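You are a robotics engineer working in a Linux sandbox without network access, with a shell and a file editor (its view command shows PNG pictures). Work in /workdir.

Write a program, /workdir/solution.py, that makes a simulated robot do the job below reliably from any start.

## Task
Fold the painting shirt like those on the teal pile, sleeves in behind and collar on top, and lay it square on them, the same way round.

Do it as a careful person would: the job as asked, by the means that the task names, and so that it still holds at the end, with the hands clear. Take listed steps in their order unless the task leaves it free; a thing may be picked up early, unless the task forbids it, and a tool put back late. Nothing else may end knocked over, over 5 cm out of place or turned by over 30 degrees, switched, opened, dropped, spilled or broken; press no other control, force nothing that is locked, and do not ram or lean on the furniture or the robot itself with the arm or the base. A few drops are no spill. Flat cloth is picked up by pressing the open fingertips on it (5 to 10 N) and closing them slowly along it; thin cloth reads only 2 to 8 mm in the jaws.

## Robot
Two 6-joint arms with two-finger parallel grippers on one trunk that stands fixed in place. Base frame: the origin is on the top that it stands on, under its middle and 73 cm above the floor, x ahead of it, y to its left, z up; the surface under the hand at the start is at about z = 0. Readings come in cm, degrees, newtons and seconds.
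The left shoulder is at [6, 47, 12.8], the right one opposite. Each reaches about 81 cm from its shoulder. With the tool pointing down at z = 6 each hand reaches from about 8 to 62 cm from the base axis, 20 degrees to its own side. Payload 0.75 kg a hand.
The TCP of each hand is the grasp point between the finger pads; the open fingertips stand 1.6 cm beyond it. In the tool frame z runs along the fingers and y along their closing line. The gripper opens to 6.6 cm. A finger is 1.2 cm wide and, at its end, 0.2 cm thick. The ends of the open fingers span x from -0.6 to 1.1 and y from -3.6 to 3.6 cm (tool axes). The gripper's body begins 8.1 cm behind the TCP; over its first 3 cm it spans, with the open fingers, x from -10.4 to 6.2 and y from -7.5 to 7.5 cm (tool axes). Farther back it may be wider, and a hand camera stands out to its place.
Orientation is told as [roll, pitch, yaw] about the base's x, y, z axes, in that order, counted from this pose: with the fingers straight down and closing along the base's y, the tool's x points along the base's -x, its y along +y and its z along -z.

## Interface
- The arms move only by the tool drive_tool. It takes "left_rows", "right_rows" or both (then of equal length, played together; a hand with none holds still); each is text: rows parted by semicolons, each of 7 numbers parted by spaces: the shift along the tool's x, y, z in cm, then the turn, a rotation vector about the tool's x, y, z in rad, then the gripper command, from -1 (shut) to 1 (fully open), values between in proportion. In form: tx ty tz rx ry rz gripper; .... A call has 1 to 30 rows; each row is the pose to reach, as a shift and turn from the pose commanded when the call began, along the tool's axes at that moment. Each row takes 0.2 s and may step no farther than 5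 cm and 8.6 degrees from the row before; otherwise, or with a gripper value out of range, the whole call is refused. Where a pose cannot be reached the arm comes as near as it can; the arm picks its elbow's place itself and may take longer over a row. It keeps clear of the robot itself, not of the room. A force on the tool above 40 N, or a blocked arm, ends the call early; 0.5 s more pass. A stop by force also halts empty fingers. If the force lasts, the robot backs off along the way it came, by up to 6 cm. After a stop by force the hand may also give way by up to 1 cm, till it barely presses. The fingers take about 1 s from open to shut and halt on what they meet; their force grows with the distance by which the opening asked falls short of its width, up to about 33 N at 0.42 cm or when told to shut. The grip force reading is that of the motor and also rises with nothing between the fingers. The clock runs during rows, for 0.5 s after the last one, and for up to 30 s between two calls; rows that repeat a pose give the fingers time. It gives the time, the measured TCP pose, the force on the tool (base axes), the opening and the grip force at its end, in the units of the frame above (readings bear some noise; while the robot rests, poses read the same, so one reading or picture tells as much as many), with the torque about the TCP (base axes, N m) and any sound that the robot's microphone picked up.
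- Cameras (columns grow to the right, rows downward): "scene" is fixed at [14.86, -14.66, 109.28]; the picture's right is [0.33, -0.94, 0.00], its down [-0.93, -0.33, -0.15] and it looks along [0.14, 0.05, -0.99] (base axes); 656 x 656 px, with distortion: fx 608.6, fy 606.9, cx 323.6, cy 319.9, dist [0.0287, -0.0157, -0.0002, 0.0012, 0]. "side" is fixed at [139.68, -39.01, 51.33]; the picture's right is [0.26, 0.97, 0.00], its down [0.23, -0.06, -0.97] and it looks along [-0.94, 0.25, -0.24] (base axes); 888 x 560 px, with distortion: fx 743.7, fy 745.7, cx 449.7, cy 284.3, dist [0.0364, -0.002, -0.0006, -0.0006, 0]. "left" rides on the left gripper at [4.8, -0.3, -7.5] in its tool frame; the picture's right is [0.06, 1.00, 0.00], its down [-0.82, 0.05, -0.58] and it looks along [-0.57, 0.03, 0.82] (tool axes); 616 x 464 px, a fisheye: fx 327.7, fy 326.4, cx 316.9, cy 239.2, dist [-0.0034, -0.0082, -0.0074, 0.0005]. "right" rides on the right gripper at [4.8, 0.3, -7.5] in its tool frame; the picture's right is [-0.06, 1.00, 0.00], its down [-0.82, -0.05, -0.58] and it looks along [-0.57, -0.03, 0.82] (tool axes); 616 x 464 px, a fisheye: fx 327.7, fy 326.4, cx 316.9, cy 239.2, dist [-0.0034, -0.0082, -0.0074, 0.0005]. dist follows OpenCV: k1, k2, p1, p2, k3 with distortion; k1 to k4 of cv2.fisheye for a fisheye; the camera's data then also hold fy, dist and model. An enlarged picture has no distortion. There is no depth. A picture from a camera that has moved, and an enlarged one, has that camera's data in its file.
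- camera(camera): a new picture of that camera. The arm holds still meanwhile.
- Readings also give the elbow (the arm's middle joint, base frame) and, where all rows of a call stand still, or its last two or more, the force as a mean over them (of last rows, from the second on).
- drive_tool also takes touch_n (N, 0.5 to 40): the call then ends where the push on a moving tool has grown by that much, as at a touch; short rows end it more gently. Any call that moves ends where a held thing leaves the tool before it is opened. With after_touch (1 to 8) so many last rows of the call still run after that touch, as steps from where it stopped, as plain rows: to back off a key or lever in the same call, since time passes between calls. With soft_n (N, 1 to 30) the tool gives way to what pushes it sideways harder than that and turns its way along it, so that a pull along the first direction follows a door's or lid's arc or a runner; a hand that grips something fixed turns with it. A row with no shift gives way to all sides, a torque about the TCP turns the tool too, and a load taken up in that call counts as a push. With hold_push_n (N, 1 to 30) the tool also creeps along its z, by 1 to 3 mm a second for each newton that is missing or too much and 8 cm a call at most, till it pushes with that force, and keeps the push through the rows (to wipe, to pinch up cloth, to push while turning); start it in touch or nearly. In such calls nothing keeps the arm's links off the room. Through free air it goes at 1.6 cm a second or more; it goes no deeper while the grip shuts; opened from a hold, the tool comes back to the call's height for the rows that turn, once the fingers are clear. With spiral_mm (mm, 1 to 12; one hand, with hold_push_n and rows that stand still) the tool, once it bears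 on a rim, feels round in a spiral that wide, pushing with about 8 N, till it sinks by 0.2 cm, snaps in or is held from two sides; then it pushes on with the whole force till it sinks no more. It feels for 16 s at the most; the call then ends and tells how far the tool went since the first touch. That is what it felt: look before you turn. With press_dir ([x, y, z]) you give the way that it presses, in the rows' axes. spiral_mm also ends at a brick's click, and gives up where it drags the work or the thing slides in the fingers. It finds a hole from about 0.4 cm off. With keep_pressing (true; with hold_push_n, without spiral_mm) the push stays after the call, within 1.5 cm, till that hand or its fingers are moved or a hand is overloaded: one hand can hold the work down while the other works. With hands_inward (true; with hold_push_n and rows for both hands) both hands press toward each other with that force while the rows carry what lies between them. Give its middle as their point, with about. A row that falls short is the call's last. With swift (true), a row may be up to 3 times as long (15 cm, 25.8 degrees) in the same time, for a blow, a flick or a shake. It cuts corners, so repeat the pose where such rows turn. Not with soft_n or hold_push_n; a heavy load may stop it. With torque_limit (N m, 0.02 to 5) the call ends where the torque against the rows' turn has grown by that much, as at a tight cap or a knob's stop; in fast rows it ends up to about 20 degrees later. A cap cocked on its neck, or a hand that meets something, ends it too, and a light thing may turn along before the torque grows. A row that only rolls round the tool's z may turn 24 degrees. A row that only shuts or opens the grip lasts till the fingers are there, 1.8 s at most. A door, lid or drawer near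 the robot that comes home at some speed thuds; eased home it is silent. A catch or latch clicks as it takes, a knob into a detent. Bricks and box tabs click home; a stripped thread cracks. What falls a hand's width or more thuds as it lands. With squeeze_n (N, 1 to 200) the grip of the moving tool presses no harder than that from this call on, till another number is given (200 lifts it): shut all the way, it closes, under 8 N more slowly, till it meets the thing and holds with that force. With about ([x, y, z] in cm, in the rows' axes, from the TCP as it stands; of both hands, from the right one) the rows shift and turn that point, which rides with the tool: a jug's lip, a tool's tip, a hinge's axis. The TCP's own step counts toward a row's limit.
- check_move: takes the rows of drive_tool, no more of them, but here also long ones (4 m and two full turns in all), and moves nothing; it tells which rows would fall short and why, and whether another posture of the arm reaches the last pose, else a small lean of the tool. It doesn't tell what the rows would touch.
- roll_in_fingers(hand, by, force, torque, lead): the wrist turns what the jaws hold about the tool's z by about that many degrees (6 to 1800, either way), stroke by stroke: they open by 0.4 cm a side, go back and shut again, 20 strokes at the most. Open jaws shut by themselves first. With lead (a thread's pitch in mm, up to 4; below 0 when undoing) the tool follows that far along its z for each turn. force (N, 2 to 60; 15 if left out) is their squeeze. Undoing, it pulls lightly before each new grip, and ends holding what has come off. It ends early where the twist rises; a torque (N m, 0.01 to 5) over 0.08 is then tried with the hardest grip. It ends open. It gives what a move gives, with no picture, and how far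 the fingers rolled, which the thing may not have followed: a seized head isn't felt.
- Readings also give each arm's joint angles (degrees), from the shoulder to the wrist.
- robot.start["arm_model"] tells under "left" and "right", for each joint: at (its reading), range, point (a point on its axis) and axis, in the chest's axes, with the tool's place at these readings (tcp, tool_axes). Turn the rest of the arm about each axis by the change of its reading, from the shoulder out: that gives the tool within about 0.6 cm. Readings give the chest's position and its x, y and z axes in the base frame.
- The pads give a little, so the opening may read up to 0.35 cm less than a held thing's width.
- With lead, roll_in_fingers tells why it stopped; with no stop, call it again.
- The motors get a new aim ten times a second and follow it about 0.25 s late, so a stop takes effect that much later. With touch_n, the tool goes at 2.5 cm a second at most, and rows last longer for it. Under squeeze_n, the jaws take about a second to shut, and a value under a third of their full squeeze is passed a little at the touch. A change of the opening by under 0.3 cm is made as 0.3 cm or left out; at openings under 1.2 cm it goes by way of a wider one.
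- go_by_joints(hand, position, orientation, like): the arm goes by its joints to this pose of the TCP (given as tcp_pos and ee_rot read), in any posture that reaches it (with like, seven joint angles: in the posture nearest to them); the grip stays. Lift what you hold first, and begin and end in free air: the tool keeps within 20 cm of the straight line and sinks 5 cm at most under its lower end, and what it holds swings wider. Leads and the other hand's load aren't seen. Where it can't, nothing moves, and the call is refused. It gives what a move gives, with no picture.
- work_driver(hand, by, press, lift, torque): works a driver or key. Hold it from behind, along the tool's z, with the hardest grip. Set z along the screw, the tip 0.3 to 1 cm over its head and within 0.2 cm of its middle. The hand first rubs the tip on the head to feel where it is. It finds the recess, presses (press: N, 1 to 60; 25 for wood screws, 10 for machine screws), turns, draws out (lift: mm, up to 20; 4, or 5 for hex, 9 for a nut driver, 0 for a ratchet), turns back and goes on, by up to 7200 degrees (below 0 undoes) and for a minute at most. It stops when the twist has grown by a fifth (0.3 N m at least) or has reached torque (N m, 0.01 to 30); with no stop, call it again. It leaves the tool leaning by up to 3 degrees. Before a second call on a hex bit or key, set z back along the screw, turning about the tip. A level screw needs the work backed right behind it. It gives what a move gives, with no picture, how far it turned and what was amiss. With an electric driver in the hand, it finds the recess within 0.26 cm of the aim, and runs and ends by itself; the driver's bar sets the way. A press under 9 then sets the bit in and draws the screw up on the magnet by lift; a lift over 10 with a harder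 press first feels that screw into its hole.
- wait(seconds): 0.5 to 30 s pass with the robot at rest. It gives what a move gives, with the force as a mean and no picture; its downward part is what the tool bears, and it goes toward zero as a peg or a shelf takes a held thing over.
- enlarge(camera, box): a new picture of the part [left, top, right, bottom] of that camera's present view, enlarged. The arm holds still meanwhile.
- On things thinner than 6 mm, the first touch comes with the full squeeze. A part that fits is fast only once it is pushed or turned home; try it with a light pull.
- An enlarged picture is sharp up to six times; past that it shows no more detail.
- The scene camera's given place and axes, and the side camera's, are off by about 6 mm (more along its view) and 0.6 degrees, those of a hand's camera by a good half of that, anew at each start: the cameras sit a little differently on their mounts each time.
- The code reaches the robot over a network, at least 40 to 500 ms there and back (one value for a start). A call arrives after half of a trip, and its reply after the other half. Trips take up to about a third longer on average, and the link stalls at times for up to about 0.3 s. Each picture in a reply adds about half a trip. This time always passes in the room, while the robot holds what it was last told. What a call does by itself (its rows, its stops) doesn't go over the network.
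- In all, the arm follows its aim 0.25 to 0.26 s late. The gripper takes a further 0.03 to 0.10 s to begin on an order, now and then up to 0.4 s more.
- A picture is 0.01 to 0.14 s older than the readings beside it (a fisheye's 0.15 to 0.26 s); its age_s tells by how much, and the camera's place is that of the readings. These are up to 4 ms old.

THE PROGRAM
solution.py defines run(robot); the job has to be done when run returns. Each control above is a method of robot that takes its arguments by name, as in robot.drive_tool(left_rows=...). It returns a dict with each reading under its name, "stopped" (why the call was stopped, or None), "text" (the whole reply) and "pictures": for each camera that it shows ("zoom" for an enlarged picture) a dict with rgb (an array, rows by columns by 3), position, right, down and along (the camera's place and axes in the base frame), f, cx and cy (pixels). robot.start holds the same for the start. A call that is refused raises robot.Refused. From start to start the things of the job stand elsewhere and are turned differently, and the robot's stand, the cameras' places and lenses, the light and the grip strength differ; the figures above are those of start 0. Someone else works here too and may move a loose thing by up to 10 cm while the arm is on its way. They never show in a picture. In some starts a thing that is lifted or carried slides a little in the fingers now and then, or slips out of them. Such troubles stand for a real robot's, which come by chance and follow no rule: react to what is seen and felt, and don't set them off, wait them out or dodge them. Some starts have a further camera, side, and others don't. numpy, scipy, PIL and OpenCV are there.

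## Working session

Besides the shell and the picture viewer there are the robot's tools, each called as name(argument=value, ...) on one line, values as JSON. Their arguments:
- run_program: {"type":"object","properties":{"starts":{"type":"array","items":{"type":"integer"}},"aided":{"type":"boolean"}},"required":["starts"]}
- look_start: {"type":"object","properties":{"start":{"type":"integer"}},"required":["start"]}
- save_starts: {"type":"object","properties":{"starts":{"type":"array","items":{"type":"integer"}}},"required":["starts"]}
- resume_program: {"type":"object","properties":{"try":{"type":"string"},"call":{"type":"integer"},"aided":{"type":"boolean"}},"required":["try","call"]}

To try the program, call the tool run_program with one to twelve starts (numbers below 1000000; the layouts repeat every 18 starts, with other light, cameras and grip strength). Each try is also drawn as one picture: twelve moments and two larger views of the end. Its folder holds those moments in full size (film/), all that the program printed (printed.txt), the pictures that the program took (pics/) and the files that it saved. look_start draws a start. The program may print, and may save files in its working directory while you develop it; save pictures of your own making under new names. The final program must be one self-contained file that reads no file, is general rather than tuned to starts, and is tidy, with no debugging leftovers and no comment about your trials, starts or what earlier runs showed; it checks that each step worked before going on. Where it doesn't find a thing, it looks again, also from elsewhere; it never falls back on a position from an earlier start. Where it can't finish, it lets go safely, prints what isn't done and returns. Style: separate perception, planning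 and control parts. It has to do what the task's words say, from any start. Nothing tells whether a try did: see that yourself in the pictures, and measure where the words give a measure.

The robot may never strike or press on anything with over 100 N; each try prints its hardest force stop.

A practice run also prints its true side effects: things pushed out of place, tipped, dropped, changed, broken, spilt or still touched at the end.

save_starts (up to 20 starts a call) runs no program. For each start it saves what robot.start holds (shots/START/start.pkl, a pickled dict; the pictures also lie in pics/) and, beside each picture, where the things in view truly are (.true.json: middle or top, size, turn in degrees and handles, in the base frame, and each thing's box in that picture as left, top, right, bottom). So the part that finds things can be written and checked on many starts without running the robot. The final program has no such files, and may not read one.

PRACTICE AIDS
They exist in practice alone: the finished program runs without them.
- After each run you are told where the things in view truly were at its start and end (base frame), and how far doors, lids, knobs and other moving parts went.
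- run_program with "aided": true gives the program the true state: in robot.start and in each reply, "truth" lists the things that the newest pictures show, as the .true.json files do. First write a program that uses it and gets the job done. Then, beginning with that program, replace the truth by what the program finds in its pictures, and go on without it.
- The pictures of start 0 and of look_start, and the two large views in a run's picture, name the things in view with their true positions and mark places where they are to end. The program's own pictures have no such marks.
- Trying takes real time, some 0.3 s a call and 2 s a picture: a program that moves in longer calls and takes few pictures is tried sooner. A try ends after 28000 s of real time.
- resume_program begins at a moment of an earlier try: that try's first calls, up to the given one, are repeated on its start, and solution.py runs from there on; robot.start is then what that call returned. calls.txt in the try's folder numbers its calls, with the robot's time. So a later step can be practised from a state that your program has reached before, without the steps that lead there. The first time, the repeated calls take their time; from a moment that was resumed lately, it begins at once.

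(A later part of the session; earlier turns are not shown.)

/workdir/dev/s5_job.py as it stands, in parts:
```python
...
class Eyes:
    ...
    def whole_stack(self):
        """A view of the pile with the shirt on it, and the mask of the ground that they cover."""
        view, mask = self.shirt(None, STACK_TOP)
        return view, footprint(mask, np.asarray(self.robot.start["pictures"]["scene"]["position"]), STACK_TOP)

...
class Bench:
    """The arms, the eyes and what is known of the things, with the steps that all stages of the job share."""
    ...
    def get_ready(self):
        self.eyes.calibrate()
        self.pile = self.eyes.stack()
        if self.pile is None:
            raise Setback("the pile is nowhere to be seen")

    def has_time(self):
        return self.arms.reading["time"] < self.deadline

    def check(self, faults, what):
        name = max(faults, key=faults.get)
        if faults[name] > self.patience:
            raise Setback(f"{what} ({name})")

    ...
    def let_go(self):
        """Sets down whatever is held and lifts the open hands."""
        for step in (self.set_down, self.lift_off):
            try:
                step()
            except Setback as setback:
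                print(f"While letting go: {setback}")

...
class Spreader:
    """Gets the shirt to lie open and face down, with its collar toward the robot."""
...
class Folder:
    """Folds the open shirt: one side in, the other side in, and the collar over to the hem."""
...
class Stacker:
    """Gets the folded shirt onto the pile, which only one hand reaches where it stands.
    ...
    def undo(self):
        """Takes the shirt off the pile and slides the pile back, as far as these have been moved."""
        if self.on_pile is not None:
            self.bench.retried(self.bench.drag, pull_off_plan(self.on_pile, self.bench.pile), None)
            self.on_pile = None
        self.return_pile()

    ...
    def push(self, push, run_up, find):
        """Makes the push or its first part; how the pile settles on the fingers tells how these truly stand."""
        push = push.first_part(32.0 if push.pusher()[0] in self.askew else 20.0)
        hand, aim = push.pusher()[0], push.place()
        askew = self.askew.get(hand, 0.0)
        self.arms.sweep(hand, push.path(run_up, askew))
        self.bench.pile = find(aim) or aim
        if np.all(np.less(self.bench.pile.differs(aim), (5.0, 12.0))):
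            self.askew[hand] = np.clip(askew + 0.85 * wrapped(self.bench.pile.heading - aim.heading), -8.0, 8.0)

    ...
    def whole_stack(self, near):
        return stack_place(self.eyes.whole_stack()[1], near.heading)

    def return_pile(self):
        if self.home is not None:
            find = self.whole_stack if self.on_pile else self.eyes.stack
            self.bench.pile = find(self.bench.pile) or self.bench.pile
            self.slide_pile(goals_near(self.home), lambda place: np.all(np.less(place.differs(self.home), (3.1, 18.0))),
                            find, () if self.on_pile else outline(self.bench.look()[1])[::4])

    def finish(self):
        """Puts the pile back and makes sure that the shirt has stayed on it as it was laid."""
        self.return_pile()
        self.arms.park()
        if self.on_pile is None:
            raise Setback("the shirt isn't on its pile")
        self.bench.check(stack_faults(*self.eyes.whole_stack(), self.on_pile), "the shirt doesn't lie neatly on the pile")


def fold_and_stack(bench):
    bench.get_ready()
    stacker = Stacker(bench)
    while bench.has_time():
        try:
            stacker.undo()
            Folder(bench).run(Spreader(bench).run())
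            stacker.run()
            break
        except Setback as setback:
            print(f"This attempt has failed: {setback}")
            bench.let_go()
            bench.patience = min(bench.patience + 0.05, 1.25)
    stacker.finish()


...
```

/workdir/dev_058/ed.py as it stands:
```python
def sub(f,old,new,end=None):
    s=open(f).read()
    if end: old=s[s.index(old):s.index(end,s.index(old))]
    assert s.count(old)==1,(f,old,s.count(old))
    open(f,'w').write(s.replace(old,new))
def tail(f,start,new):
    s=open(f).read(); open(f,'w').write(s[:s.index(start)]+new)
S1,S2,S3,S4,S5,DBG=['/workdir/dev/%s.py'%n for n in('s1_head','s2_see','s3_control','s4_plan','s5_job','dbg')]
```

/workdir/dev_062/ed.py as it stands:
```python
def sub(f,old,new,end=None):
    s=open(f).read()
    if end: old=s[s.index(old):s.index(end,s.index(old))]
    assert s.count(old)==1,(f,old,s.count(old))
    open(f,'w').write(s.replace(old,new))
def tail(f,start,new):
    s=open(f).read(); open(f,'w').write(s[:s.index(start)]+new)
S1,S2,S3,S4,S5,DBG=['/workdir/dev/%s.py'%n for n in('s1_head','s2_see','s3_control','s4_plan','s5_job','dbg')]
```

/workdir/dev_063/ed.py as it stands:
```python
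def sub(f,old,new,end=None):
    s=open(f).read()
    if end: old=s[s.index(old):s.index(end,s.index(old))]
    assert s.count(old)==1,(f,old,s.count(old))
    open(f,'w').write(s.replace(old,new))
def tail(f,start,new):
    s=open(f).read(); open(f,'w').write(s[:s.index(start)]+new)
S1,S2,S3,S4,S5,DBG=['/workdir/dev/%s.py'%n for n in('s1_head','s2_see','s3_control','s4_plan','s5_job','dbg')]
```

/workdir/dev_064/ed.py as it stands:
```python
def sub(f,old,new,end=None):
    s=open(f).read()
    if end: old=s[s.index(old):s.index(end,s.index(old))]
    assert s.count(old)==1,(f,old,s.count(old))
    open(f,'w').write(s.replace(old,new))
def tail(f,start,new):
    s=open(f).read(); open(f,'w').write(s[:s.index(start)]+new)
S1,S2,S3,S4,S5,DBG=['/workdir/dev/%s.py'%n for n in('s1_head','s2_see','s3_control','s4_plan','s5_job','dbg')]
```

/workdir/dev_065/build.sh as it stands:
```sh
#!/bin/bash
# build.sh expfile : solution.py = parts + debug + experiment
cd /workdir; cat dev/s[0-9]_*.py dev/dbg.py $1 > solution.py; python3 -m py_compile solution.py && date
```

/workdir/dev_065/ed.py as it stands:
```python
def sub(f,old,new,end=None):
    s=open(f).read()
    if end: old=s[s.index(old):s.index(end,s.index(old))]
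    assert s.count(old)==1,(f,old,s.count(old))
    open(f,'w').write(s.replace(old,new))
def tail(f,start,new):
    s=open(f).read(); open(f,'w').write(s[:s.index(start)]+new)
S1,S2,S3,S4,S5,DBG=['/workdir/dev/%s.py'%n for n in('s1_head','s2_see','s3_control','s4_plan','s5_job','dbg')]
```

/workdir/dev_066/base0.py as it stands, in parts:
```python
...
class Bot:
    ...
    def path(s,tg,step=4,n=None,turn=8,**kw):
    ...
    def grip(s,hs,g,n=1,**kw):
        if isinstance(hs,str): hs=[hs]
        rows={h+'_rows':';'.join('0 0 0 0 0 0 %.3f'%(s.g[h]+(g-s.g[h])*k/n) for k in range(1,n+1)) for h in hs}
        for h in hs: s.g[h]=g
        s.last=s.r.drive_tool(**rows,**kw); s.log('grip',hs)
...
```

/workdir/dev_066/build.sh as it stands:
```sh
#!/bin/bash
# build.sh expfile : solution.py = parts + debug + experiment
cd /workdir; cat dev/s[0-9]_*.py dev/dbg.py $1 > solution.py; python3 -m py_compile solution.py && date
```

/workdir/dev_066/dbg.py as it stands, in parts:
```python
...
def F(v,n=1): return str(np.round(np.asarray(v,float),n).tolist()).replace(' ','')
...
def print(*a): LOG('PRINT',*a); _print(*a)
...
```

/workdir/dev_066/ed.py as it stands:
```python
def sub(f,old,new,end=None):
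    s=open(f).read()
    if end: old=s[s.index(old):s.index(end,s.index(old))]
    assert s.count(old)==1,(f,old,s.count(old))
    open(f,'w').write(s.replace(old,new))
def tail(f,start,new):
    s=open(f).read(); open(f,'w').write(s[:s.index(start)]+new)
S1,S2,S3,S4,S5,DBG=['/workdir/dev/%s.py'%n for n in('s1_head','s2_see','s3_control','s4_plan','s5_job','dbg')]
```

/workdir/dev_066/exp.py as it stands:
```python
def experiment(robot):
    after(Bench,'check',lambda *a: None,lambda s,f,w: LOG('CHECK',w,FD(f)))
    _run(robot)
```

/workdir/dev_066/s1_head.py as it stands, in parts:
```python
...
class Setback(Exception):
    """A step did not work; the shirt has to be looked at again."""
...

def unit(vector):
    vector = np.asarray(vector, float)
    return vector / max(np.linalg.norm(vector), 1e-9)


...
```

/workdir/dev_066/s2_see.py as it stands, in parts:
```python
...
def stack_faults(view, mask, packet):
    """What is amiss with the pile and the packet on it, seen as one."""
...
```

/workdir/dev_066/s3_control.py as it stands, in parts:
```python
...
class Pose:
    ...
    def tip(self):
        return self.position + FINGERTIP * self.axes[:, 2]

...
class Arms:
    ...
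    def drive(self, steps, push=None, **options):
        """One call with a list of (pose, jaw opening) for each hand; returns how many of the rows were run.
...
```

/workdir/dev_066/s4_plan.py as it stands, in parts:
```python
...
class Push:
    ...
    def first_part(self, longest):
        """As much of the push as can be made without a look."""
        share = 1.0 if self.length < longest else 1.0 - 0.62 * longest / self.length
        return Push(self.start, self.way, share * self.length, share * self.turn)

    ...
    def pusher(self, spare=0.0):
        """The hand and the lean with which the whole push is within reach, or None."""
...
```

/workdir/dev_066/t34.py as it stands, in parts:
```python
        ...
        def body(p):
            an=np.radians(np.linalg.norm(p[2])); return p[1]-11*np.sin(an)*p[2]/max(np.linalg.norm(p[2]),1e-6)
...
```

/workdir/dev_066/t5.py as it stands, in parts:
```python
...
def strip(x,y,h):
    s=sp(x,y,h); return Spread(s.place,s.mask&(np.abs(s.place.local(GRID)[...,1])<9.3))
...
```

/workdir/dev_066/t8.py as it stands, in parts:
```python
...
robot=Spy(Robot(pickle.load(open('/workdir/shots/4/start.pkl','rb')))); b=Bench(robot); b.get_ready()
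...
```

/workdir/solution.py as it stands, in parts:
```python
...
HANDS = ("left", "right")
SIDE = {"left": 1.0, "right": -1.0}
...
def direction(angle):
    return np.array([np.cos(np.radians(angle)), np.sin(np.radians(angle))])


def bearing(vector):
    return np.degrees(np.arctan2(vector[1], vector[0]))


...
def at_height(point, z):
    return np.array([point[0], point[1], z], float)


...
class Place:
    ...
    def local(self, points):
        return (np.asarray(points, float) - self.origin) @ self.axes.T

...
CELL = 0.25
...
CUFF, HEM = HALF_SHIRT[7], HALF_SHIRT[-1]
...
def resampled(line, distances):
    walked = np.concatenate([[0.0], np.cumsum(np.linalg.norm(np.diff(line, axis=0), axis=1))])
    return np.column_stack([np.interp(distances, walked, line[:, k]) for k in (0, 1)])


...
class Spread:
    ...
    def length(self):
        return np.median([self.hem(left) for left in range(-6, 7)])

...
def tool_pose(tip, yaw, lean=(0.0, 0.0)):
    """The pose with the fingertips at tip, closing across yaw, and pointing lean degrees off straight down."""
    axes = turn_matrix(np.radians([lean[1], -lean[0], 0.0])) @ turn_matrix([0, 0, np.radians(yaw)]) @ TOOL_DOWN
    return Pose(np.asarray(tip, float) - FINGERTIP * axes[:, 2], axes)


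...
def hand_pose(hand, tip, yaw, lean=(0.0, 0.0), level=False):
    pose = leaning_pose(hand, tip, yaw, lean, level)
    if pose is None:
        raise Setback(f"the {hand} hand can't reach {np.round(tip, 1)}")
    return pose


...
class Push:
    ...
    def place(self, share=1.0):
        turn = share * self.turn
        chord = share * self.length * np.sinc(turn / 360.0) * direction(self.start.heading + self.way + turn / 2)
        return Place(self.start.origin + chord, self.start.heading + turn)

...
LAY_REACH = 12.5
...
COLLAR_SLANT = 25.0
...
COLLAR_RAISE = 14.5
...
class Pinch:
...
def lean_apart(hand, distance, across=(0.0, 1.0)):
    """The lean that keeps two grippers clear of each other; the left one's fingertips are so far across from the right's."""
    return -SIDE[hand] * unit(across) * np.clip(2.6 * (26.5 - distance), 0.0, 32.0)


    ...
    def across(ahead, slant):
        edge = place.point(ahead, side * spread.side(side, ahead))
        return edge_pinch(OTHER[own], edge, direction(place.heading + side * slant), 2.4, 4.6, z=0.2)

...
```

View /workdir/dev/m1.png

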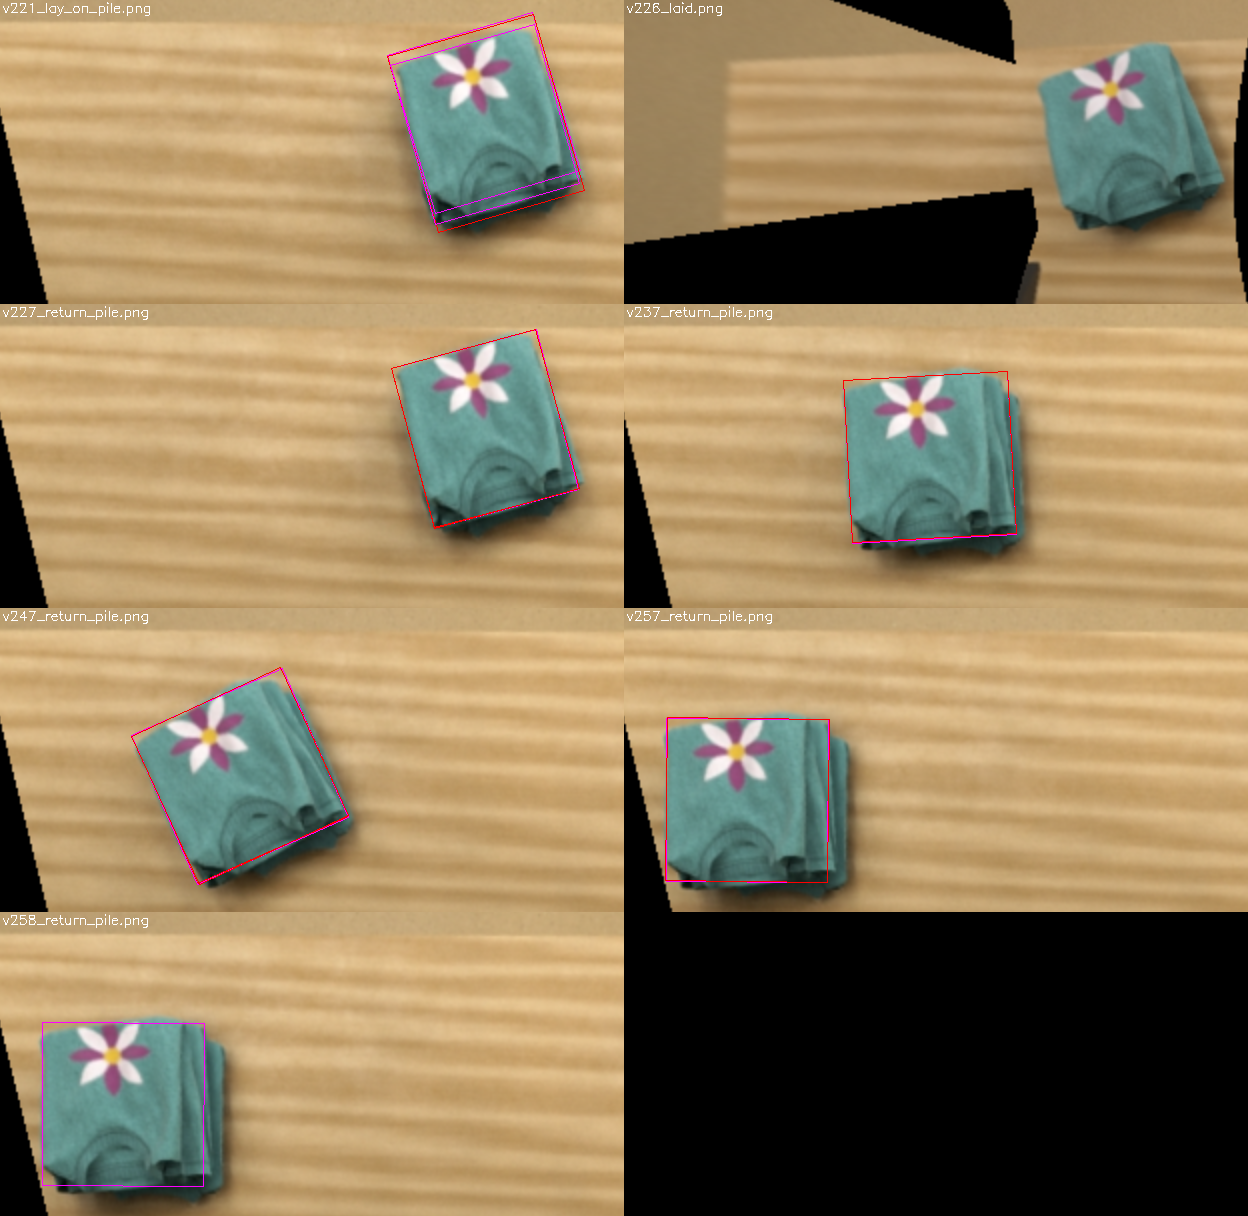

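View /workdir/runs/066_start91/film.png

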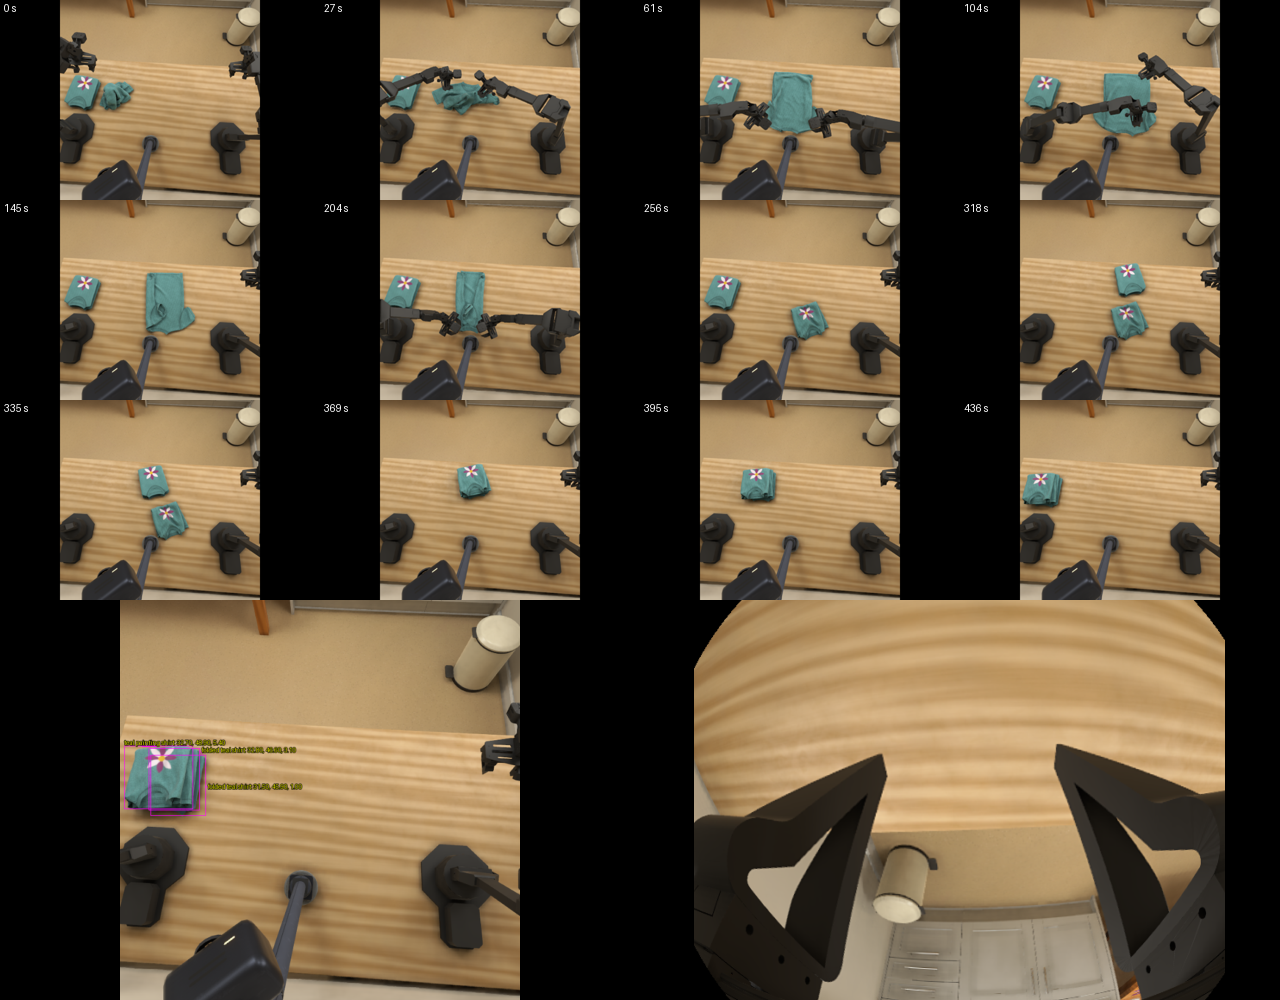

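```bash
cd /workdir && awk '/== return_pile/{f=1} f' runs/063_start56/log.txt | grep -E "drive|AIM|table|look|laid|FINAL|^box" | cut -c1-230 | head -50; cat > dev/t35.py <<'E'
import sys,glob,re,json,numpy as np
for run in sys.argv[1:]:
  for d in sorted(glob.glob('runs/%s_start*'%run)):
    T=open(d+'/log.txt').read()
    if 'FINAL' not in T: continue
    L=T[T.rindex('== return_pile'):].splitlines()
    prev=None; aim=None; mid=None
    for l in L:
        if l.startswith('AIM'): aim=l.split(); hs=[]
        if l.startswith('  table'): tb=l.split()
        m=re.match(r'    drive.* n(\d+) (\S*) [lr] tip(\S+) err\S+ F(\S+)',l)
        if m and aim: hs.append((json.loads(m[3])[2],json.loads(m[4])))
        m=re.match(r'look.*true mid(\S+)',l)
        if m: mid=np.array(json.loads(m[1]))[:2]
        m=re.match(r"box .*\['(.*)', '(.*)'\]",l)
        if m and mid is not None:
            a,b=np.array(json.loads(m[1])),np.array(json.loads(m[2])); c,s=np.cos(np.radians(b[2])),np.sin(np.radians(b[2])); R=np.array([[c,s],[-s,c]])
            rel=np.r_[R@(mid-b[:2]),R@(b[:2]-a[:2]),b[2]-a[2]]
            if aim and prev is not None:
                g=np.array(json.loads(aim[-1]))
                print(d[5:],*aim[1:5],tb[3],tb[4],'felt %.1f'%hs[1][0],'endz %.1f'%hs[-2][0],'dtop',(rel-prev)[:2].round(1),'dmid',(rel-prev)[2:].round(1),'miss',(b-g).round(1)); aim=None
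            prev=rel; mid=None
E
python3 dev/t35.py 063 064 065 066 | grep " r w" | cut -c1-200
```

```text
    drive #211 t360.7 n1  r tip[24.5,-14.4,38.7] err[0.1,0.2,-0.6] F[2.0,2.0,4.0] o6.60 
laid REL mid[0.5,-0.4] hem[[-8.8,-4.7],[-7.9,4.7]] cuffs[[-4.5,2.8],[-0.7,1.7]] neck[-10.7,-1.0] top8.4
look #215 area 436 true mid[38.9,2.2,5.4] corners[[32.8,-6.0,5.5],[29.1,2.7,5.0],[33.0,2.6,5.1],[36.9,3.5,5.8]] neck[29.3,-3.6,4.3] top8.4 open0.29
box [38.0,1.4,28.6] [22.0,19.2] out 0.4 ['[36.9,2.5,27.0]', '[38.3,2.3,28.0]']
  table right ? [44.2,-10.4,1.1] [-6.0,14.0]
    drive #217 t367.5 n5  r tip[44.2,-10.7,2.0] err[0.0,-0.3,-0.1] F[1.0,1.0,3.0] o6.60 
    drive #218 t369.9 n9 3.0 r tip[44.2,-10.6,0.5] err[0.1,-0.2,-1.6] F[3.0,0.0,12.0] o6.60 
    drive #219 t371.1 n3  r tip[44.4,-10.4,11.1] err[0.3,0.1,-1.0] F[0.0,1.0,-4.0] o6.60 
    drive #221 t373.6 n5  r tip[44.1,-10.6,0.5] err[-0.1,-0.2,-0.0] F[4.0,1.0,12.0] o6.60 
    drive #222 t379.0 n24  r tip[34.7,5.5,1.4] err[-0.1,0.2,0.9] F[-2.0,-3.0,-4.0] o6.60 
    drive #223 t380.4 n4  r tip[34.6,5.3,13.6] err[-0.2,0.1,0.1] F[8.0,14.0,3.0] o6.60 
look #225 area 422 true mid[33.0,17.1,5.4] corners[[25.4,10.2,5.1],[23.4,19.3,5.0],[27.3,18.5,5.1],[31.3,18.6,5.8]] neck[22.4,13.2,4.3] top8.5 open0.28
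box [32.1,16.7,16.8] [21.8,18.4] out 0.3 ['[31.2,16.2,17.0]', '[32.6,17.2,17.0]']
  table right ? [36.5,4.1,1.1] [-8.0,29.0]
    drive #227 t386.5 n5  r tip[36.5,3.8,1.8] err[-0.0,-0.3,-0.3] F[2.0,2.0,3.0] o6.60 
    drive #228 t388.9 n9 3.0 r tip[36.4,3.8,1.0] err[-0.1,-0.3,-1.1] F[-1.0,-6.0,6.0] o6.60 
    drive #229 t390.1 n3  r tip[36.6,4.3,11.5] err[0.2,0.2,-0.6] F[-1.0,0.0,-4.0] o6.60 
    drive #231 t392.6 n5  r tip[36.6,4.0,0.9] err[0.1,-0.1,-0.0] F[1.0,-0.0,11.0] o6.60 
    drive #232 t395.6 n12  r tip[35.3,7.0,0.9] err[-0.2,0.1,-0.0] F[10.0,13.0,-2.0] o6.60 
    drive #233 t397.0 n4  r tip[35.5,7.2,14.9] err[-0.0,0.3,1.0] F[-2.0,-2.0,-4.0] o6.60 
look #235 area 422 true mid[32.2,19.2,5.4] corners[[24.7,12.3,5.1],[22.7,21.4,5.0],[26.6,20.6,5.1],[30.6,20.7,5.8]] neck[21.6,15.3,4.3] top8.4 open0.28
box [31.4,18.7,17.8] [21.9,18.3] out 0.4 ['[30.4,18.2,16.0]', '[31.8,19.2,17.0]']
  table left ? [34.5,5.8,1.1] [-3.0,15.0]
    drive #237 t403.3 n5  l tip[34.5,5.9,2.1] err[-0.0,0.0,0.0] F[2.0,-2.0,2.0] o6.60 
    drive #238 t405.7 n9 3.0 l tip[34.5,5.9,-0.1] err[-0.0,0.1,-2.2] F[0.0,-1.0,3.0] o6.60 
    drive #239 t406.9 n3  l tip[34.3,5.8,10.4] err[-0.2,-0.1,-1.7] F[9.0,-13.0,2.0] o6.60 
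    drive #241 t409.6 n6  l tip[34.5,5.9,-0.0] err[-0.0,0.0,-0.0] F[1.0,-3.0,3.0] o6.60 
    drive #242 t416.2 n30  l tip[27.2,30.6,0.1] err[0.3,0.4,0.1] F[-3.0,11.0,9.0] o6.60 
    drive #243 t417.6 n4  l tip[27.1,30.1,13.1] err[0.2,-0.1,0.1] F[0.0,-0.0,-5.0] o6.60 
look #245 area 407 true mid[29.8,42.9,7.0] corners[[20.4,39.5,8.5],[21.7,47.9,4.8],[25.2,45.8,5.7],[29.0,45.1,6.7]] neck[18.5,43.2,6.2] top12.8 open0.26
box [29.0,42.3,-4.2] [23.2,15.9] out 1.5 ['[30.4,18.2,16.0]', '[26.9,40.7,4.0]']
FINAL REL mid[3.0,2.0] hem[[-6.6,-0.7],[-4.7,7.5]] cuffs[[-1.3,5.2],[2.4,4.2]] neck[-8.2,3.1] top12.8 [29.5,41.8,-4.2] home [30.9,42.4,-11.2]
064_start62 r w90 l12 t-21 [43.1,-10.9,1.1] [-5.0,14.0] felt 0.3 endz 0.5 dtop [0.  0.2] dmid [ 0.6  1.4 -2. ] miss [ 0.9 -0.9 -5. ]
064_start62 r w90 l15 t-18 [37.0,-1.5,1.1] [-3.0,35.0] felt 0.7 endz 14.6 dtop [-0.1 -0.1] dmid [-0.2 -0.7  1. ] miss [-0.4 -0.6 -4. ]
064_start63 r w90 l12 t-14 [46.0,-6.9,1.1] [-9.0,18.0] felt 0.5 endz 0.3 dtop [-0.   0.1] dmid [0.5 1.  0. ] miss [-0.6 -0.6 -1.6]
064_start63 r w90 l8 t-9 [37.9,2.4,1.1] [-7.0,29.0] felt 0.6 endz 0.4 dtop [-0.1 -0. ] dmid [0.1 0.2 0. ] miss [-0.6 -0.4 -0.6]
064_start64 r w90 l9 t-10 [44.8,-8.6,1.1] [-6.0,14.0] felt 0.2 endz 0.3 dtop [-0.   0.4] dmid [ 0.2  1.7 -2. ] miss [-0.3  0.1  0.1]
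064_start64 r w90 l15 t-18 [39.3,-1.4,1.1] [-11.0,33.0] felt 0.3 endz 0.4 dtop [-0.1  0. ] dmid [ 0.  -0.1  1. ] miss [-0.3 -0.2 -0.9]
064_start66 r w90 l18 t-22 [47.6,-7.3,1.1] [-16.0,26.0] felt -0.3 endz 0.1 dtop [0.  0.1] dmid [ 1.   1.8 -3. ] miss [ 0.9 -1.6 -4. ]
064_start67 r w90 l18 t-11 [44.4,-8.4,1.1] [-10.0,23.0] felt 0.2 endz 0.3 dtop [0. 0.] dmid [0.4 0.6 2. ] miss [-0.1 -1.2  0.6]
064_start70 r w90 l13 t-16 [47.0,-12.9,1.1] [-6.0,14.0] felt 0.3 endz 0.4 dtop [-0.2  0.3] dmid [0.4 1.6 0. ] miss [ 0.9 -0.3 -1.2]
064_start70 r w90 l12 t-7 [40.2,-2.9,1.1] [-8.0,29.0] felt 0.6 endz 0.7 dtop [0. 0.] dmid [0.1 0.2 0. ] miss [ 1.3 -0.3 -4. ]
064_start73 r w90 l16 t-20 [43.5,-8.4,1.1] [-8.0,19.0] felt 0.7 endz 0.7 dtop [0.  0.1] dmid [0.6 1.  0. ] miss [-0.4  0.2 -1.1]
064_start74 r w90 l12 t-21 [44.8,-6.3,1.1] [-9.0,12.0] felt 0.5 endz 0.6 dtop [0.  0.3] dmid [ 0.5  1.4 -3. ] miss [ 1.   0.2 -4.2]
064_start74 r w90 l6 t-7 [36.5,1.1,1.1] [-4.0,20.0] felt 0.7 endz 0.6 dtop [ 0. -0.] dmid [0.2 0.5 0. ] miss [ 0.   0.1 -2. ]
064_start76 r w90 l15 t-27 [42.3,-7.3,1.1] [-7.0,14.0] felt 0.5 endz 0.5 dtop [-0.1  0.3] dmid [ 0.7  1.2 -1. ] miss [0.4 0.5 0. ]
064_start77 r w90 l20 t-47 [44.1,-4.9,1.1] [-12.0,17.0] felt 0.5 endz 0.6 dtop [-0.2  0.3] dmid [0.4 1.  0. ] miss [ 0.7 -0.3 -1.3]
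065_start79 r w90 l18 t-22 [46.1,-8.2,1.1] [-12.0,22.0] felt 1.1 endz 1.2 dtop [-0.   0.1] dmid [ 0.5  1.1 -1. ] miss [-0.7 -0.7 -4.6]
065_start80 r w90 l10 t-24 [45.1,-9.7,1.1] [-8.0,13.0] felt 0.3 endz 0.5 dtop [0.1 0.2] dmid [ 0.6  1.9 -4. ] miss [ 0.8 -0.3 -5.5]
065_start80 r w90 l12 t-22 [37.4,-2.2,1.1] [-3.0,25.0] felt 0.6 endz 0.8 dtop [0. 0.] dmid [-0.  -1.2  1. ] miss [-1.1 -0.5 -2.9]
065_start81 r w90 l10 t-12 [43.6,-8.2,1.1] [-5.0,14.0] felt 0.4 endz 0.4 dtop [-0.1  0.4] dmid [0.7 1.4 0. ] miss [-0.2  0.  -1.5]
065_start81 r w90 l6 t-4 [37.5,0.5,1.1] [-4.0,25.0] felt 0.6 endz 0.4 dtop [ 0. -0.] dmid [0.  0.1 1. ] miss [-0.7 -0.2  1.1]
065_start83 r w90 l15 t-18 [47.7,-9.0,1.1] [-9.0,18.0] felt 0.4 endz 0.5 dtop [-0.   0.4] dmid [0.7 1.9 0. ] miss [ 0.7 -0.8 -1.8]
065_start83 r w90 l10 t-13 [38.6,2.2,1.1] [-8.0,34.0] felt 0.7 endz 0.9 dtop [-0.1  0. ] dmid [ 0.1 -0.4  0. ] miss [ 0.2 -1.  -2.2]
065_start84 r w90 l15 t-18 [44.4,-8.3,1.1] [-7.0,14.0] felt -0.1 endz 0.1 dtop [-0.   0.1] dmid [0.7 1.1 0. ] miss [ 0.7 -1.  -4.2]
065_start84 r w90 l6 t4 [37.2,3.3,1.1] [-5.0,35.0] felt 0.0 endz 0.2 dtop [ 0. -0.] dmid [ 0. -0. -1.] miss [-0.5 -1.5 -1.8]
065_start86 r w90 l20 t-35 [45.9,-10.1,1.1] [-9.0,18.0] felt 1.0 endz 1.0 dtop [-0.2  0.2] dmid [0.4 0.5 0. ] miss [ 0.7 -0.1 -2.3]
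065_start87 r w90 l15 t-27 [42.5,-7.5,1.1] [-7.0,14.0] felt 0.4 endz 0.4 dtop [0.  0.2] dmid [ 0.5  1.2 -1. ] miss [-0.1 -0.1 -3.8]
065_start88 r w90 l18 t-11 [47.1,-6.7,1.1] [-8.0,32.0] felt 1.0 endz 1.0 dtop [-0.1  0.1] dmid [0.4 0.8 1. ] miss [ 0.5 -1.3 -4.2]
065_start89 r w90 l18 t-32 [46.0,-9.3,1.1] [-9.0,18.0] felt 0.7 endz 0.7 dtop [-0.1  0.4] dmid [-0.   1.2 -2. ] miss [-1.  -0.1 -1.9]
065_start90 r w90 l9 t-15 [44.3,-8.8,1.1] [-6.0,14.0] felt 0.1 endz 0.1 dtop [-0.1  0.1] dmid [0.5 1.4 0. ] miss [ 0.4  0.2 -4.5]
065_start90 r w90 l15 t-18 [38.2,-1.9,1.1] [-7.0,34.0] felt 0.1 endz -0.0 dtop [-0.1  0. ] dmid [-0.2 -1.1  0. ] miss [ 0.1 -0.3 -3.5]
066_start100 r w90 l10 t-12 [45.8,-8.5,1.1] [-6.0,14.0] felt 0.2 endz 0.4 dtop [0.1 0.1] dmid [0.6 0.8 0. ] miss [-0.2 -0.4 -0.7]
066_start100 r w90 l9 t-11 [39.0,-1.2,1.1] [-5.0,25.0] felt 0.2 endz 0.3 dtop [-0.1  0. ] dmid [0.2 0.4 0. ] miss [-1.2 -0.5  0.1]
066_start101 r w90 l12 t-14 [45.7,-9.1,1.1] [-6.0,14.0] felt 0.3 endz 0.4 dtop [0.1 0.1] dmid [ 0.6  1.3 -1. ] miss [ 1.6 -0.5 -2.2]
066_start101 r w90 l12 t-7 [40.2,-0.1,1.1] [-0.0,33.0] felt 1.1 endz 1.1 dtop [-0.   0.1] dmid [ 0.  -0.2 -1. ] miss [ 0.4 -1.3 -5. ]
066_start102 r w90 l18 t-11 [44.7,-8.1,1.1] [-10.0,23.0] felt -0.2 endz 0.7 dtop [0.1 0.2] dmid [0.5 1.  2. ] miss [ 0.4 -1.2 -2.8]
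066_start91 r w90 l22 t0 [44.3,-11.4,1.1] [-1.0,33.0] felt 1.3 endz 1.1 dtop [-0.4  2.1] dmid [0.  0.6 5. ] miss [  2.8   0.9 -11.2]
066_start92 r w90 l18 t-22 [46.2,-8.2,1.1] [-10.0,17.0] felt 0.7 endz 0.7 dtop [-0.1  0.4] dmid [ 0.5  1.6 -1. ] miss [ 0.4 -0.1 -3.1]
066_start93 r w90 l24 t-29 [45.7,-10.5,1.1] [-10.0,28.0] felt 0.5 endz 1.7 dtop [-0.1  0.1] dmid [ 0.  -0.4 -1. ] miss [-0.7 -0.6 -5.2]
066_start94 r w90 l16 t-30 [41.7,-8.2,1.1] [-6.0,14.0] felt 0.5 endz 0.5 dtop [-0.   0.2] dmid [ 0.5  1.  -2. ] miss [ 0.2  0.4 -0.8]
066_start95 r w90 l10 t-6 [46.8,-9.5,1.1] [-7.0,14.0] felt 0.2 endz 0.4 dtop [-0.1  0.4] dmid [-0.2  0.7  0. ] miss [-0.3 -1.   3. ]
066_start95 r w90 l14 t-16 [41.1,-2.3,1.1] [-12.0,22.0] felt 0.2 endz 0.3 dtop [-0.1 -0.1] dmid [0.6 0.6 0. ] miss [-0.5 -1.  -0.8]
066_start96 r w90 l20 t-47 [44.3,-9.4,1.1] [-10.0,23.0] felt 0.4 endz 0.4 dtop [-0.1  0.1] dmid [0.2 0.9 1. ] miss [-0.9 -0.2 -1.2]
066_start97 r w90 l18 t-22 [46.8,-8.3,1.1] [-10.0,17.0] felt 0.9 endz 0.9 dtop [0.  0.2] dmid [ 0.5  1.4 -1. ] miss [ 0.1 -0.4 -4.2]
066_start98 r w90 l18 t-43 [44.0,-12.4,1.1] [-6.0,14.0] felt 0.3 endz 0.4 dtop [-0.1  0.5] dmid [ 0.2  0.6 -4. ] miss [ 2.  -1.2 -5.9]
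066_start99 r w90 l18 t-32 [46.0,-9.0,1.1] [-7.0,14.0] felt 0.4 endz 0.3 dtop [-0.1  0.3] dmid [0.4 1.  0. ] miss [-0.5 -0.1 -2.3]
```

```bash
cd /workdir && cat > /tmp/e.py <<'E'
import sys; sys.path.insert(0,'/workdir/dev')
from ed import *
sub(S5,"""        push = push.first_part(32.0 if push.pusher()[0] in self.askew else 20.0)
""","""        part = push.first_part(32.0 if push.pusher()[0] in self.askew else 20.0)
        push = part if part.pusher() else push
""")
sub(S5,"    def finish(self):",'''    def check_stack(self):
        """Makes sure that the shirt has stayed on the pile as it was laid."""
        self.bench.check(stack_faults(*self.eyes.whole_stack(), self.on_pile), "the shirt doesn't lie neatly on the pile")


''',end="def fold_and_stack")
tail(S5,"def fold_and_stack",'''def attempt(bench, stacker):
    """Goes through the job from wherever the shirt lies; returns whether it has got onto the pile."""
    try:
        stacker.undo()
        Folder(bench).run(Spreader(bench).run())
        stacker.run()
    except TROUBLES as trouble:
        print(f"This attempt has failed: {trouble}")
        bench.let_go()
        bench.patience = min(bench.patience + 0.05, 1.25)
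        return False
    return True


def fold_and_stack(bench):
    bench.get_ready()
    stacker, stacked = Stacker(bench), False
    while not stacked and bench.has_time():
        stacked = attempt(bench, stacker)
    stacker.return_pile()
    if not stacked:
        raise Setback("the shirt doesn't lie neatly folded on its pile")
    stacker.check_stack()


def run(robot):
    bench = Bench(robot)
    try:
        fold_and_stack(bench)
    except TROUBLES as trouble:
        print(f"Not done: {trouble}.")
        bench.let_go()
''')
sub(S1,'''def unit(vector):''','''# A ValueError comes of a picture that holds nothing to measure.
TROUBLES = (Setback, ValueError)


def unit(vector):''')
E
python3 /tmp/e.py; cat dev/s[0-9]_*.py > /tmp/clean.py; python3 - <<'E'
import ast,re,collections
src=open('/tmp/clean.py').read(); t=ast.parse(src)
names=collections.Counter()
for n in ast.walk(t):
    if isinstance(n,ast.Name) and isinstance(n.ctx,ast.Load): names[n.id]+=1
    if isinstance(n,ast.Attribute) and isinstance(n.ctx,ast.Load): names[n.attr]+=1
defs=[]
for n in ast.walk(t):
    if isinstance(n,(ast.FunctionDef,ast.ClassDef)): defs.append(n.name)
    if isinstance(n,ast.Name) and isinstance(n.ctx,ast.Store): defs.append(n.id)
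    if isinstance(n,ast.Attribute) and isinstance(n.ctx,ast.Store): defs.append(n.attr)
print('unused',sorted({d for d in defs if not names[d]}))
for f in ast.walk(t):
    if isinstance(f,ast.FunctionDef):
        loads={n.id for n in ast.walk(f) if isinstance(n,ast.Name) and isinstance(n.ctx,ast.Load)}
        st={n.id for n in ast.walk(f) if isinstance(n,ast.Name) and isinstance(n.ctx,ast.Store)}|{a.arg for a in f.args.args}
        u=st-loads-{'_','self','cls'}
        if u: print(f.name,u)
print([ (i+1,len(l)) for i,l in enumerate(src.splitlines()) if len(l)>120].__len__(), max(map(len,src.splitlines())))
print(len(src.splitlines()))
E
python3 -m pyflakes /tmp/clean.py 2>&1 | head; awk 'length>120{print FILENAME":"FNR": "length}' dev/s[0-9]_*.py | tr '\n' ' '
```

```text
unused ['_', '__init__']
of {'count'}
shirt {'count'}
25 129
2201
python3.13: No module named pyflakes
dev/s2_see.py:198: 123 dev/s2_see.py:296: 124 dev/s2_see.py:311: 125 dev/s2_see.py:444: 122 dev/s2_see.py:491: 125 dev/s2_see.py:600: 123 dev/s2_see.py:619: 121 dev/s3_control.py:122: 122 dev/s3_control.py:310: 122 dev/s4_plan.py:170: 122 dev/s4_plan.py:190: 125 dev/s4_plan.py:198: 125 dev/s4_plan.py:257: 121 dev/s4_plan.py:270: 125 dev/s4_plan.py:277: 129 dev/s4_plan.py:324: 123 dev/s4_plan.py:332: 127 dev/s4_plan.py:357: 128 dev/s4_plan.py:384: 122 dev/s4_plan.py:478: 125 dev/s4_plan.py:488: 123 dev/s4_plan.py:549: 122 dev/s4_plan.py:551: 129 dev/s5_job.py:326: 123 dev/s5_job.py:464: 122 
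```

```bash
cd /workdir && awk 'length>120{print FILENAME":"FNR":"$0}' dev/s[0-9]_*.py; grep -n "count = ndimage" dev/s2_see.py
```

```text
dev/s2_see.py:198:        return np.append(project(adjusted(camera, error), [0.0, 0.0, 0.5]) - pixel, error / [0.5, 0.5, 0.8, 0.5, 0.5, 0.5])
dev/s2_see.py:296:            drop = side * wrapped(bearing(resampled(HALF_SHIRT, [along])[0] * [1, side]) - bearing(self.place.local(point)))
dev/s2_see.py:311:            model = resampled(half * stretch, np.abs(steps) * CELL) * np.column_stack([np.ones(len(steps)), -np.sign(steps)])
dev/s2_see.py:444:        spread = whole or fit_strip(Spread(Place(np.array([GRID[mask][:, 0].min(), GRID[mask][:, 1].mean()]), 0.0), mask))
dev/s2_see.py:491:            "length": max(strip.length() - HEM[0], min(HEM[0], NEAREST_EDGE - strip.place.origin[0]) - strip.length()) / 3.0}
dev/s2_see.py:600:            **{name: stack.faults[name] / 1.4 for name in ("length", "width", "sticking out", "ridges", "creased flower")}}
dev/s2_see.py:619:        return place is not None and abs(place.heading) < 25.0 and place.origin[0] < 18.0 and abs(place.origin[1]) < 14.0
dev/s3_control.py:122:        change = np.cross(np.cross(radial, [0.0, 0.0, 1.0]), lags @ (pose.position - [SHOULDER[hand], elbow])) - self.lead
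dev/s3_control.py:310:        self.drive({hand: [(pose.shifted([0, 0, 1.2]), jaws) for pose in path[1:]] for hand, path in paths.items()}, push)
dev/s4_plan.py:170:                     if all(push.clear(bounds, obstacles, 1.3 * (push is not pushes[0])) for push in pushes[::-1])), None)
dev/s4_plan.py:190:    places = [Place(axle + (AXLE + packet.half[0] + gap + PILE_HALF[0]) * direction(heading + swing), heading + swing + skew)
dev/s4_plan.py:198:    shifts = [np.array([x, y]) for x in np.arange(-1.8, 2.0, 0.9) for y in np.arange(-1.8, 2.0, 0.9) if np.hypot(x, y) < 2.1]
dev/s4_plan.py:257:        return replace(self, spot=self.spot + shift, pose=tool_pose(self.pose.tip + at_height(shift, 0.0), self.pose.yaw,
dev/s4_plan.py:270:    """The lean that keeps two grippers clear of each other; the left one's fingertips are so far across from the right's."""
dev/s4_plan.py:277:    pinches = {hand: edge_pinch(hand, point, out, 2.7, 4.6, lean_apart(hand, np.linalg.norm(across) - 2.0, unit(across).round()),
dev/s4_plan.py:324:             if sprawl.reaches[SIDE[hand]] < LAY_REACH or (not rumpled and sprawl.spread.tucked(SIDE[hand]) > MOST_TUCKED)]
dev/s4_plan.py:332:    return {hand: [hand_pose(hand, [x + ahead * (z < 15.0), middle + SIDE[hand] * (out - most * slack), z], -90.0 * SIDE[hand],
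dev/s4_plan.py:357:            hand_pose(hand, at_height(point, up), yaw) for point, up in ((side, z + 7.0), (goal - 2.0 * way, 5.0), (goal, 1.5))]
dev/s4_plan.py:384:    return {hand: [hand_pose(hand, at_height(place.point(11.0, SIDE[hand] * out), 0.6), place.heading - 90.0 * SIDE[hand],
dev/s4_plan.py:478:    return {hand: [hand_pose(hand, grip.tip + [0.0, 0.0, share * COLLAR_RAISE], grip.yaw, grip.lean) for share in (0.3, 1.0)]
dev/s4_plan.py:488:            tip = strip.place.point(hem + PAST_THE_HEM - HALF_FOLD_SPAN * (1.0 - share), out + side * COLLAR_WIDEN * share)
dev/s4_plan.py:549:    """Pinches near both ends of the fold; the left jaws close askew, so that their wrist can lean away from the robot."""
dev/s4_plan.py:551:    for hand, way, lean in (("left", np.clip(12.0, place.heading - 25.0, place.heading), 20.0), ("right", place.heading, -28.0)):
dev/s5_job.py:326:        self.arms.release({hand: 3.0 * direction(strip.place.heading + 0.7 * COLLAR_SLANT * SIDE[hand]) for hand in HANDS})
dev/s5_job.py:464:        self.bench.check(stack_faults(*self.eyes.whole_stack(), self.on_pile), "the shirt doesn't lie neatly on the pile")
124:        holes, count = ndimage.label(~cloth)
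137:        pieces, count = ndimage.label(grown(grown(cloth, -0.25), 0.25))
```

```bash
cd /workdir && cat > /tmp/e.py <<'E'
import sys,ast,glob; sys.path.insert(0,'/workdir/dev')
from ed import *
def dump():
    t=ast.parse(''.join(open(f).read() for f in (S1,S2,S3,S4,S5)))
    for n in ast.walk(t):
        if isinstance(n,ast.FunctionDef) and ast.get_docstring(n): n.body=n.body[1:]
    return ast.dump(t)
sub(S2,"holes, count =","holes, _ ="); sub(S2,"pieces, count =","pieces, _ =")
before=dump()
def br(f,a,b,ind): sub(f,a+" "+b,a+"\n"+" "*ind+b)
br(S2,"[0.0, 0.0, 0.5]) - pixel,","error / [0.5",25)
br(S2,"[along])[0] * [1, side])","- bearing(self.place.local(point)))",34)
sub(S2,"model = resampled(half * stretch, np.abs(steps) * CELL) * np.column_stack([np.ones(len(steps)), -np.sign(steps)])",
 "model = (resampled(half * stretch, np.abs(steps) * CELL)\n                     * np.column_stack([np.ones(len(steps)), -np.sign(steps)]))")
br(S2,"GRID[mask][:, 1].mean()]), 0.0),","mask))",43)
br(S2,'"length": max(strip.length() - HEM[0],',"min(HEM[0], NEAREST",26)
br(S2,"stack.faults[name] / 1.4","for name in",15)
sub(S2,"return place is not None and abs(place.heading) < 25.0 and place.origin[0] < 18.0 and abs(place.origin[1]) < 14.0",
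 "return (place is not None and abs(place.heading) < 25.0\n                and place.origin[0] < 18.0 and abs(place.origin[1]) < 14.0)")
br(S3,"np.cross(np.cross(radial, [0.0, 0.0, 1.0]),","lags @",26)
sub(S3,"for hand, path in paths.items()}, push)","for hand, path in paths.items()},\n                   push)")
br(S4,"1.3 * (push is not pushes[0]))","for push in pushes[::-1]",28)
br(S4,"* direction(heading + swing),","heading + swing + skew)",20)
br(S4,"for y in np.arange(-1.8, 2.0, 0.9)","if np.hypot",14)
sub(S4,"""spot=self.spot + shift, pose=tool_pose(self.pose.tip + at_height(shift, 0.0), self.pose.yaw,
                                                                    self.pose.lean - tilt * self.out))""","""spot=self.spot + shift,
                       pose=tool_pose(self.pose.tip + at_height(shift, 0.0), self.pose.yaw,
                                      self.pose.lean - tilt * self.out))""")
sub(S4,"The lean that keeps two grippers clear of each other; the left one's fingertips are so far across from the right's.","The lean that keeps the grippers clear of each other, with their fingertips so far apart along across.")
sub(S4,"""2.7, 4.6, lean_apart(hand, np.linalg.norm(across) - 2.0, unit(across).round()),
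                                near=-75.0 * SIDE[hand]) for hand, (point, out) in zip(HANDS, edges)}""","""2.7, 4.6,
                                lean_apart(hand, np.linalg.norm(across) - 2.0, unit(across).round()),
                                near=-75.0 * SIDE[hand]) for hand, (point, out) in zip(HANDS, edges)}""")
br(S4,"sprawl.reaches[SIDE[hand]] < LAY_REACH","or (not rumpled",13)
sub(S4,"""slack), z], -90.0 * SIDE[hand],
                             lean_apart(""","""slack), z],
                             -90.0 * SIDE[hand], lean_apart(""")
br(S4,"hand_pose(hand, at_height(point, up), yaw)","for point, up in",12)
sub(S4,"""SIDE[hand] * out), 0.6), place.heading - 90.0 * SIDE[hand],
                             [0.0, -30.0 * SIDE[hand]] @ place.axes) for out in""","""SIDE[hand] * out), 0.6),
                             place.heading - 90.0 * SIDE[hand], [0.0, -30.0 * SIDE[hand]] @ place.axes)
                   for out in""")
br(S4,"share * COLLAR_RAISE], grip.yaw, grip.lean)","for share in",19)
br(S4,"HALF_FOLD_SPAN * (1.0 - share),","out + side",36)
sub(S4,"Pinches near both ends of the fold; the left jaws close askew, so that their wrist can lean away from the robot.","Pinches near both ends of the fold; the left jaws close askew, so that their wrist leans away from the robot.")
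br(S4,"place.heading - 25.0, place.heading), 20.0),",'("right", place',28)
br(S5,"0.7 * COLLAR_SLANT * SIDE[hand])","for hand in HANDS}",27)
br(S5,"self.eyes.whole_stack(), self.on_pile),",'"the shirt doesn',25)
assert dump()==before
E
python3 /tmp/e.py; awk 'length>120{print FILENAME":"FNR":"$0}' dev/s[0-9]_*.py; dev/build.sh dev/exp.py && N=150 python3 dev/smoke.py | tail -3; python3 dev/t8.py | cut -c1-100 | head -22 | tail -8; cat dev/s[0-9]_*.py > solution.py; N=150 python3 dev/smoke.py 2>&1 | tail -3; rm -rf dev_067; cp -r dev dev_067; cp solution.py solution_067.py; grep -nE "open\(|imwrite|imread|pickle|truth|LOG" solution.py
```

```text
PRINT EXC KeyboardInterrupt()
END #182 real 4
EXC KeyboardInterrupt()
half None
towed
dock None
Place(origin=array([40.05915519,  2.74056301]), heading=np.float64(28.029650270869173))
climb None
undo SETBACK there is no way to slide the pile
Place(origin=array([40.05915519,  2.74056301]), heading=np.float64(28.029650270869173)) Place(origin
towback None
    if s.n>int(os.environ.get('N',45)): raise KeyboardInterrupt
                                        ^^^^^^^^^^^^^^^^^^^^^^^
KeyboardInterrupt
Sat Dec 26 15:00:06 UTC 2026
```

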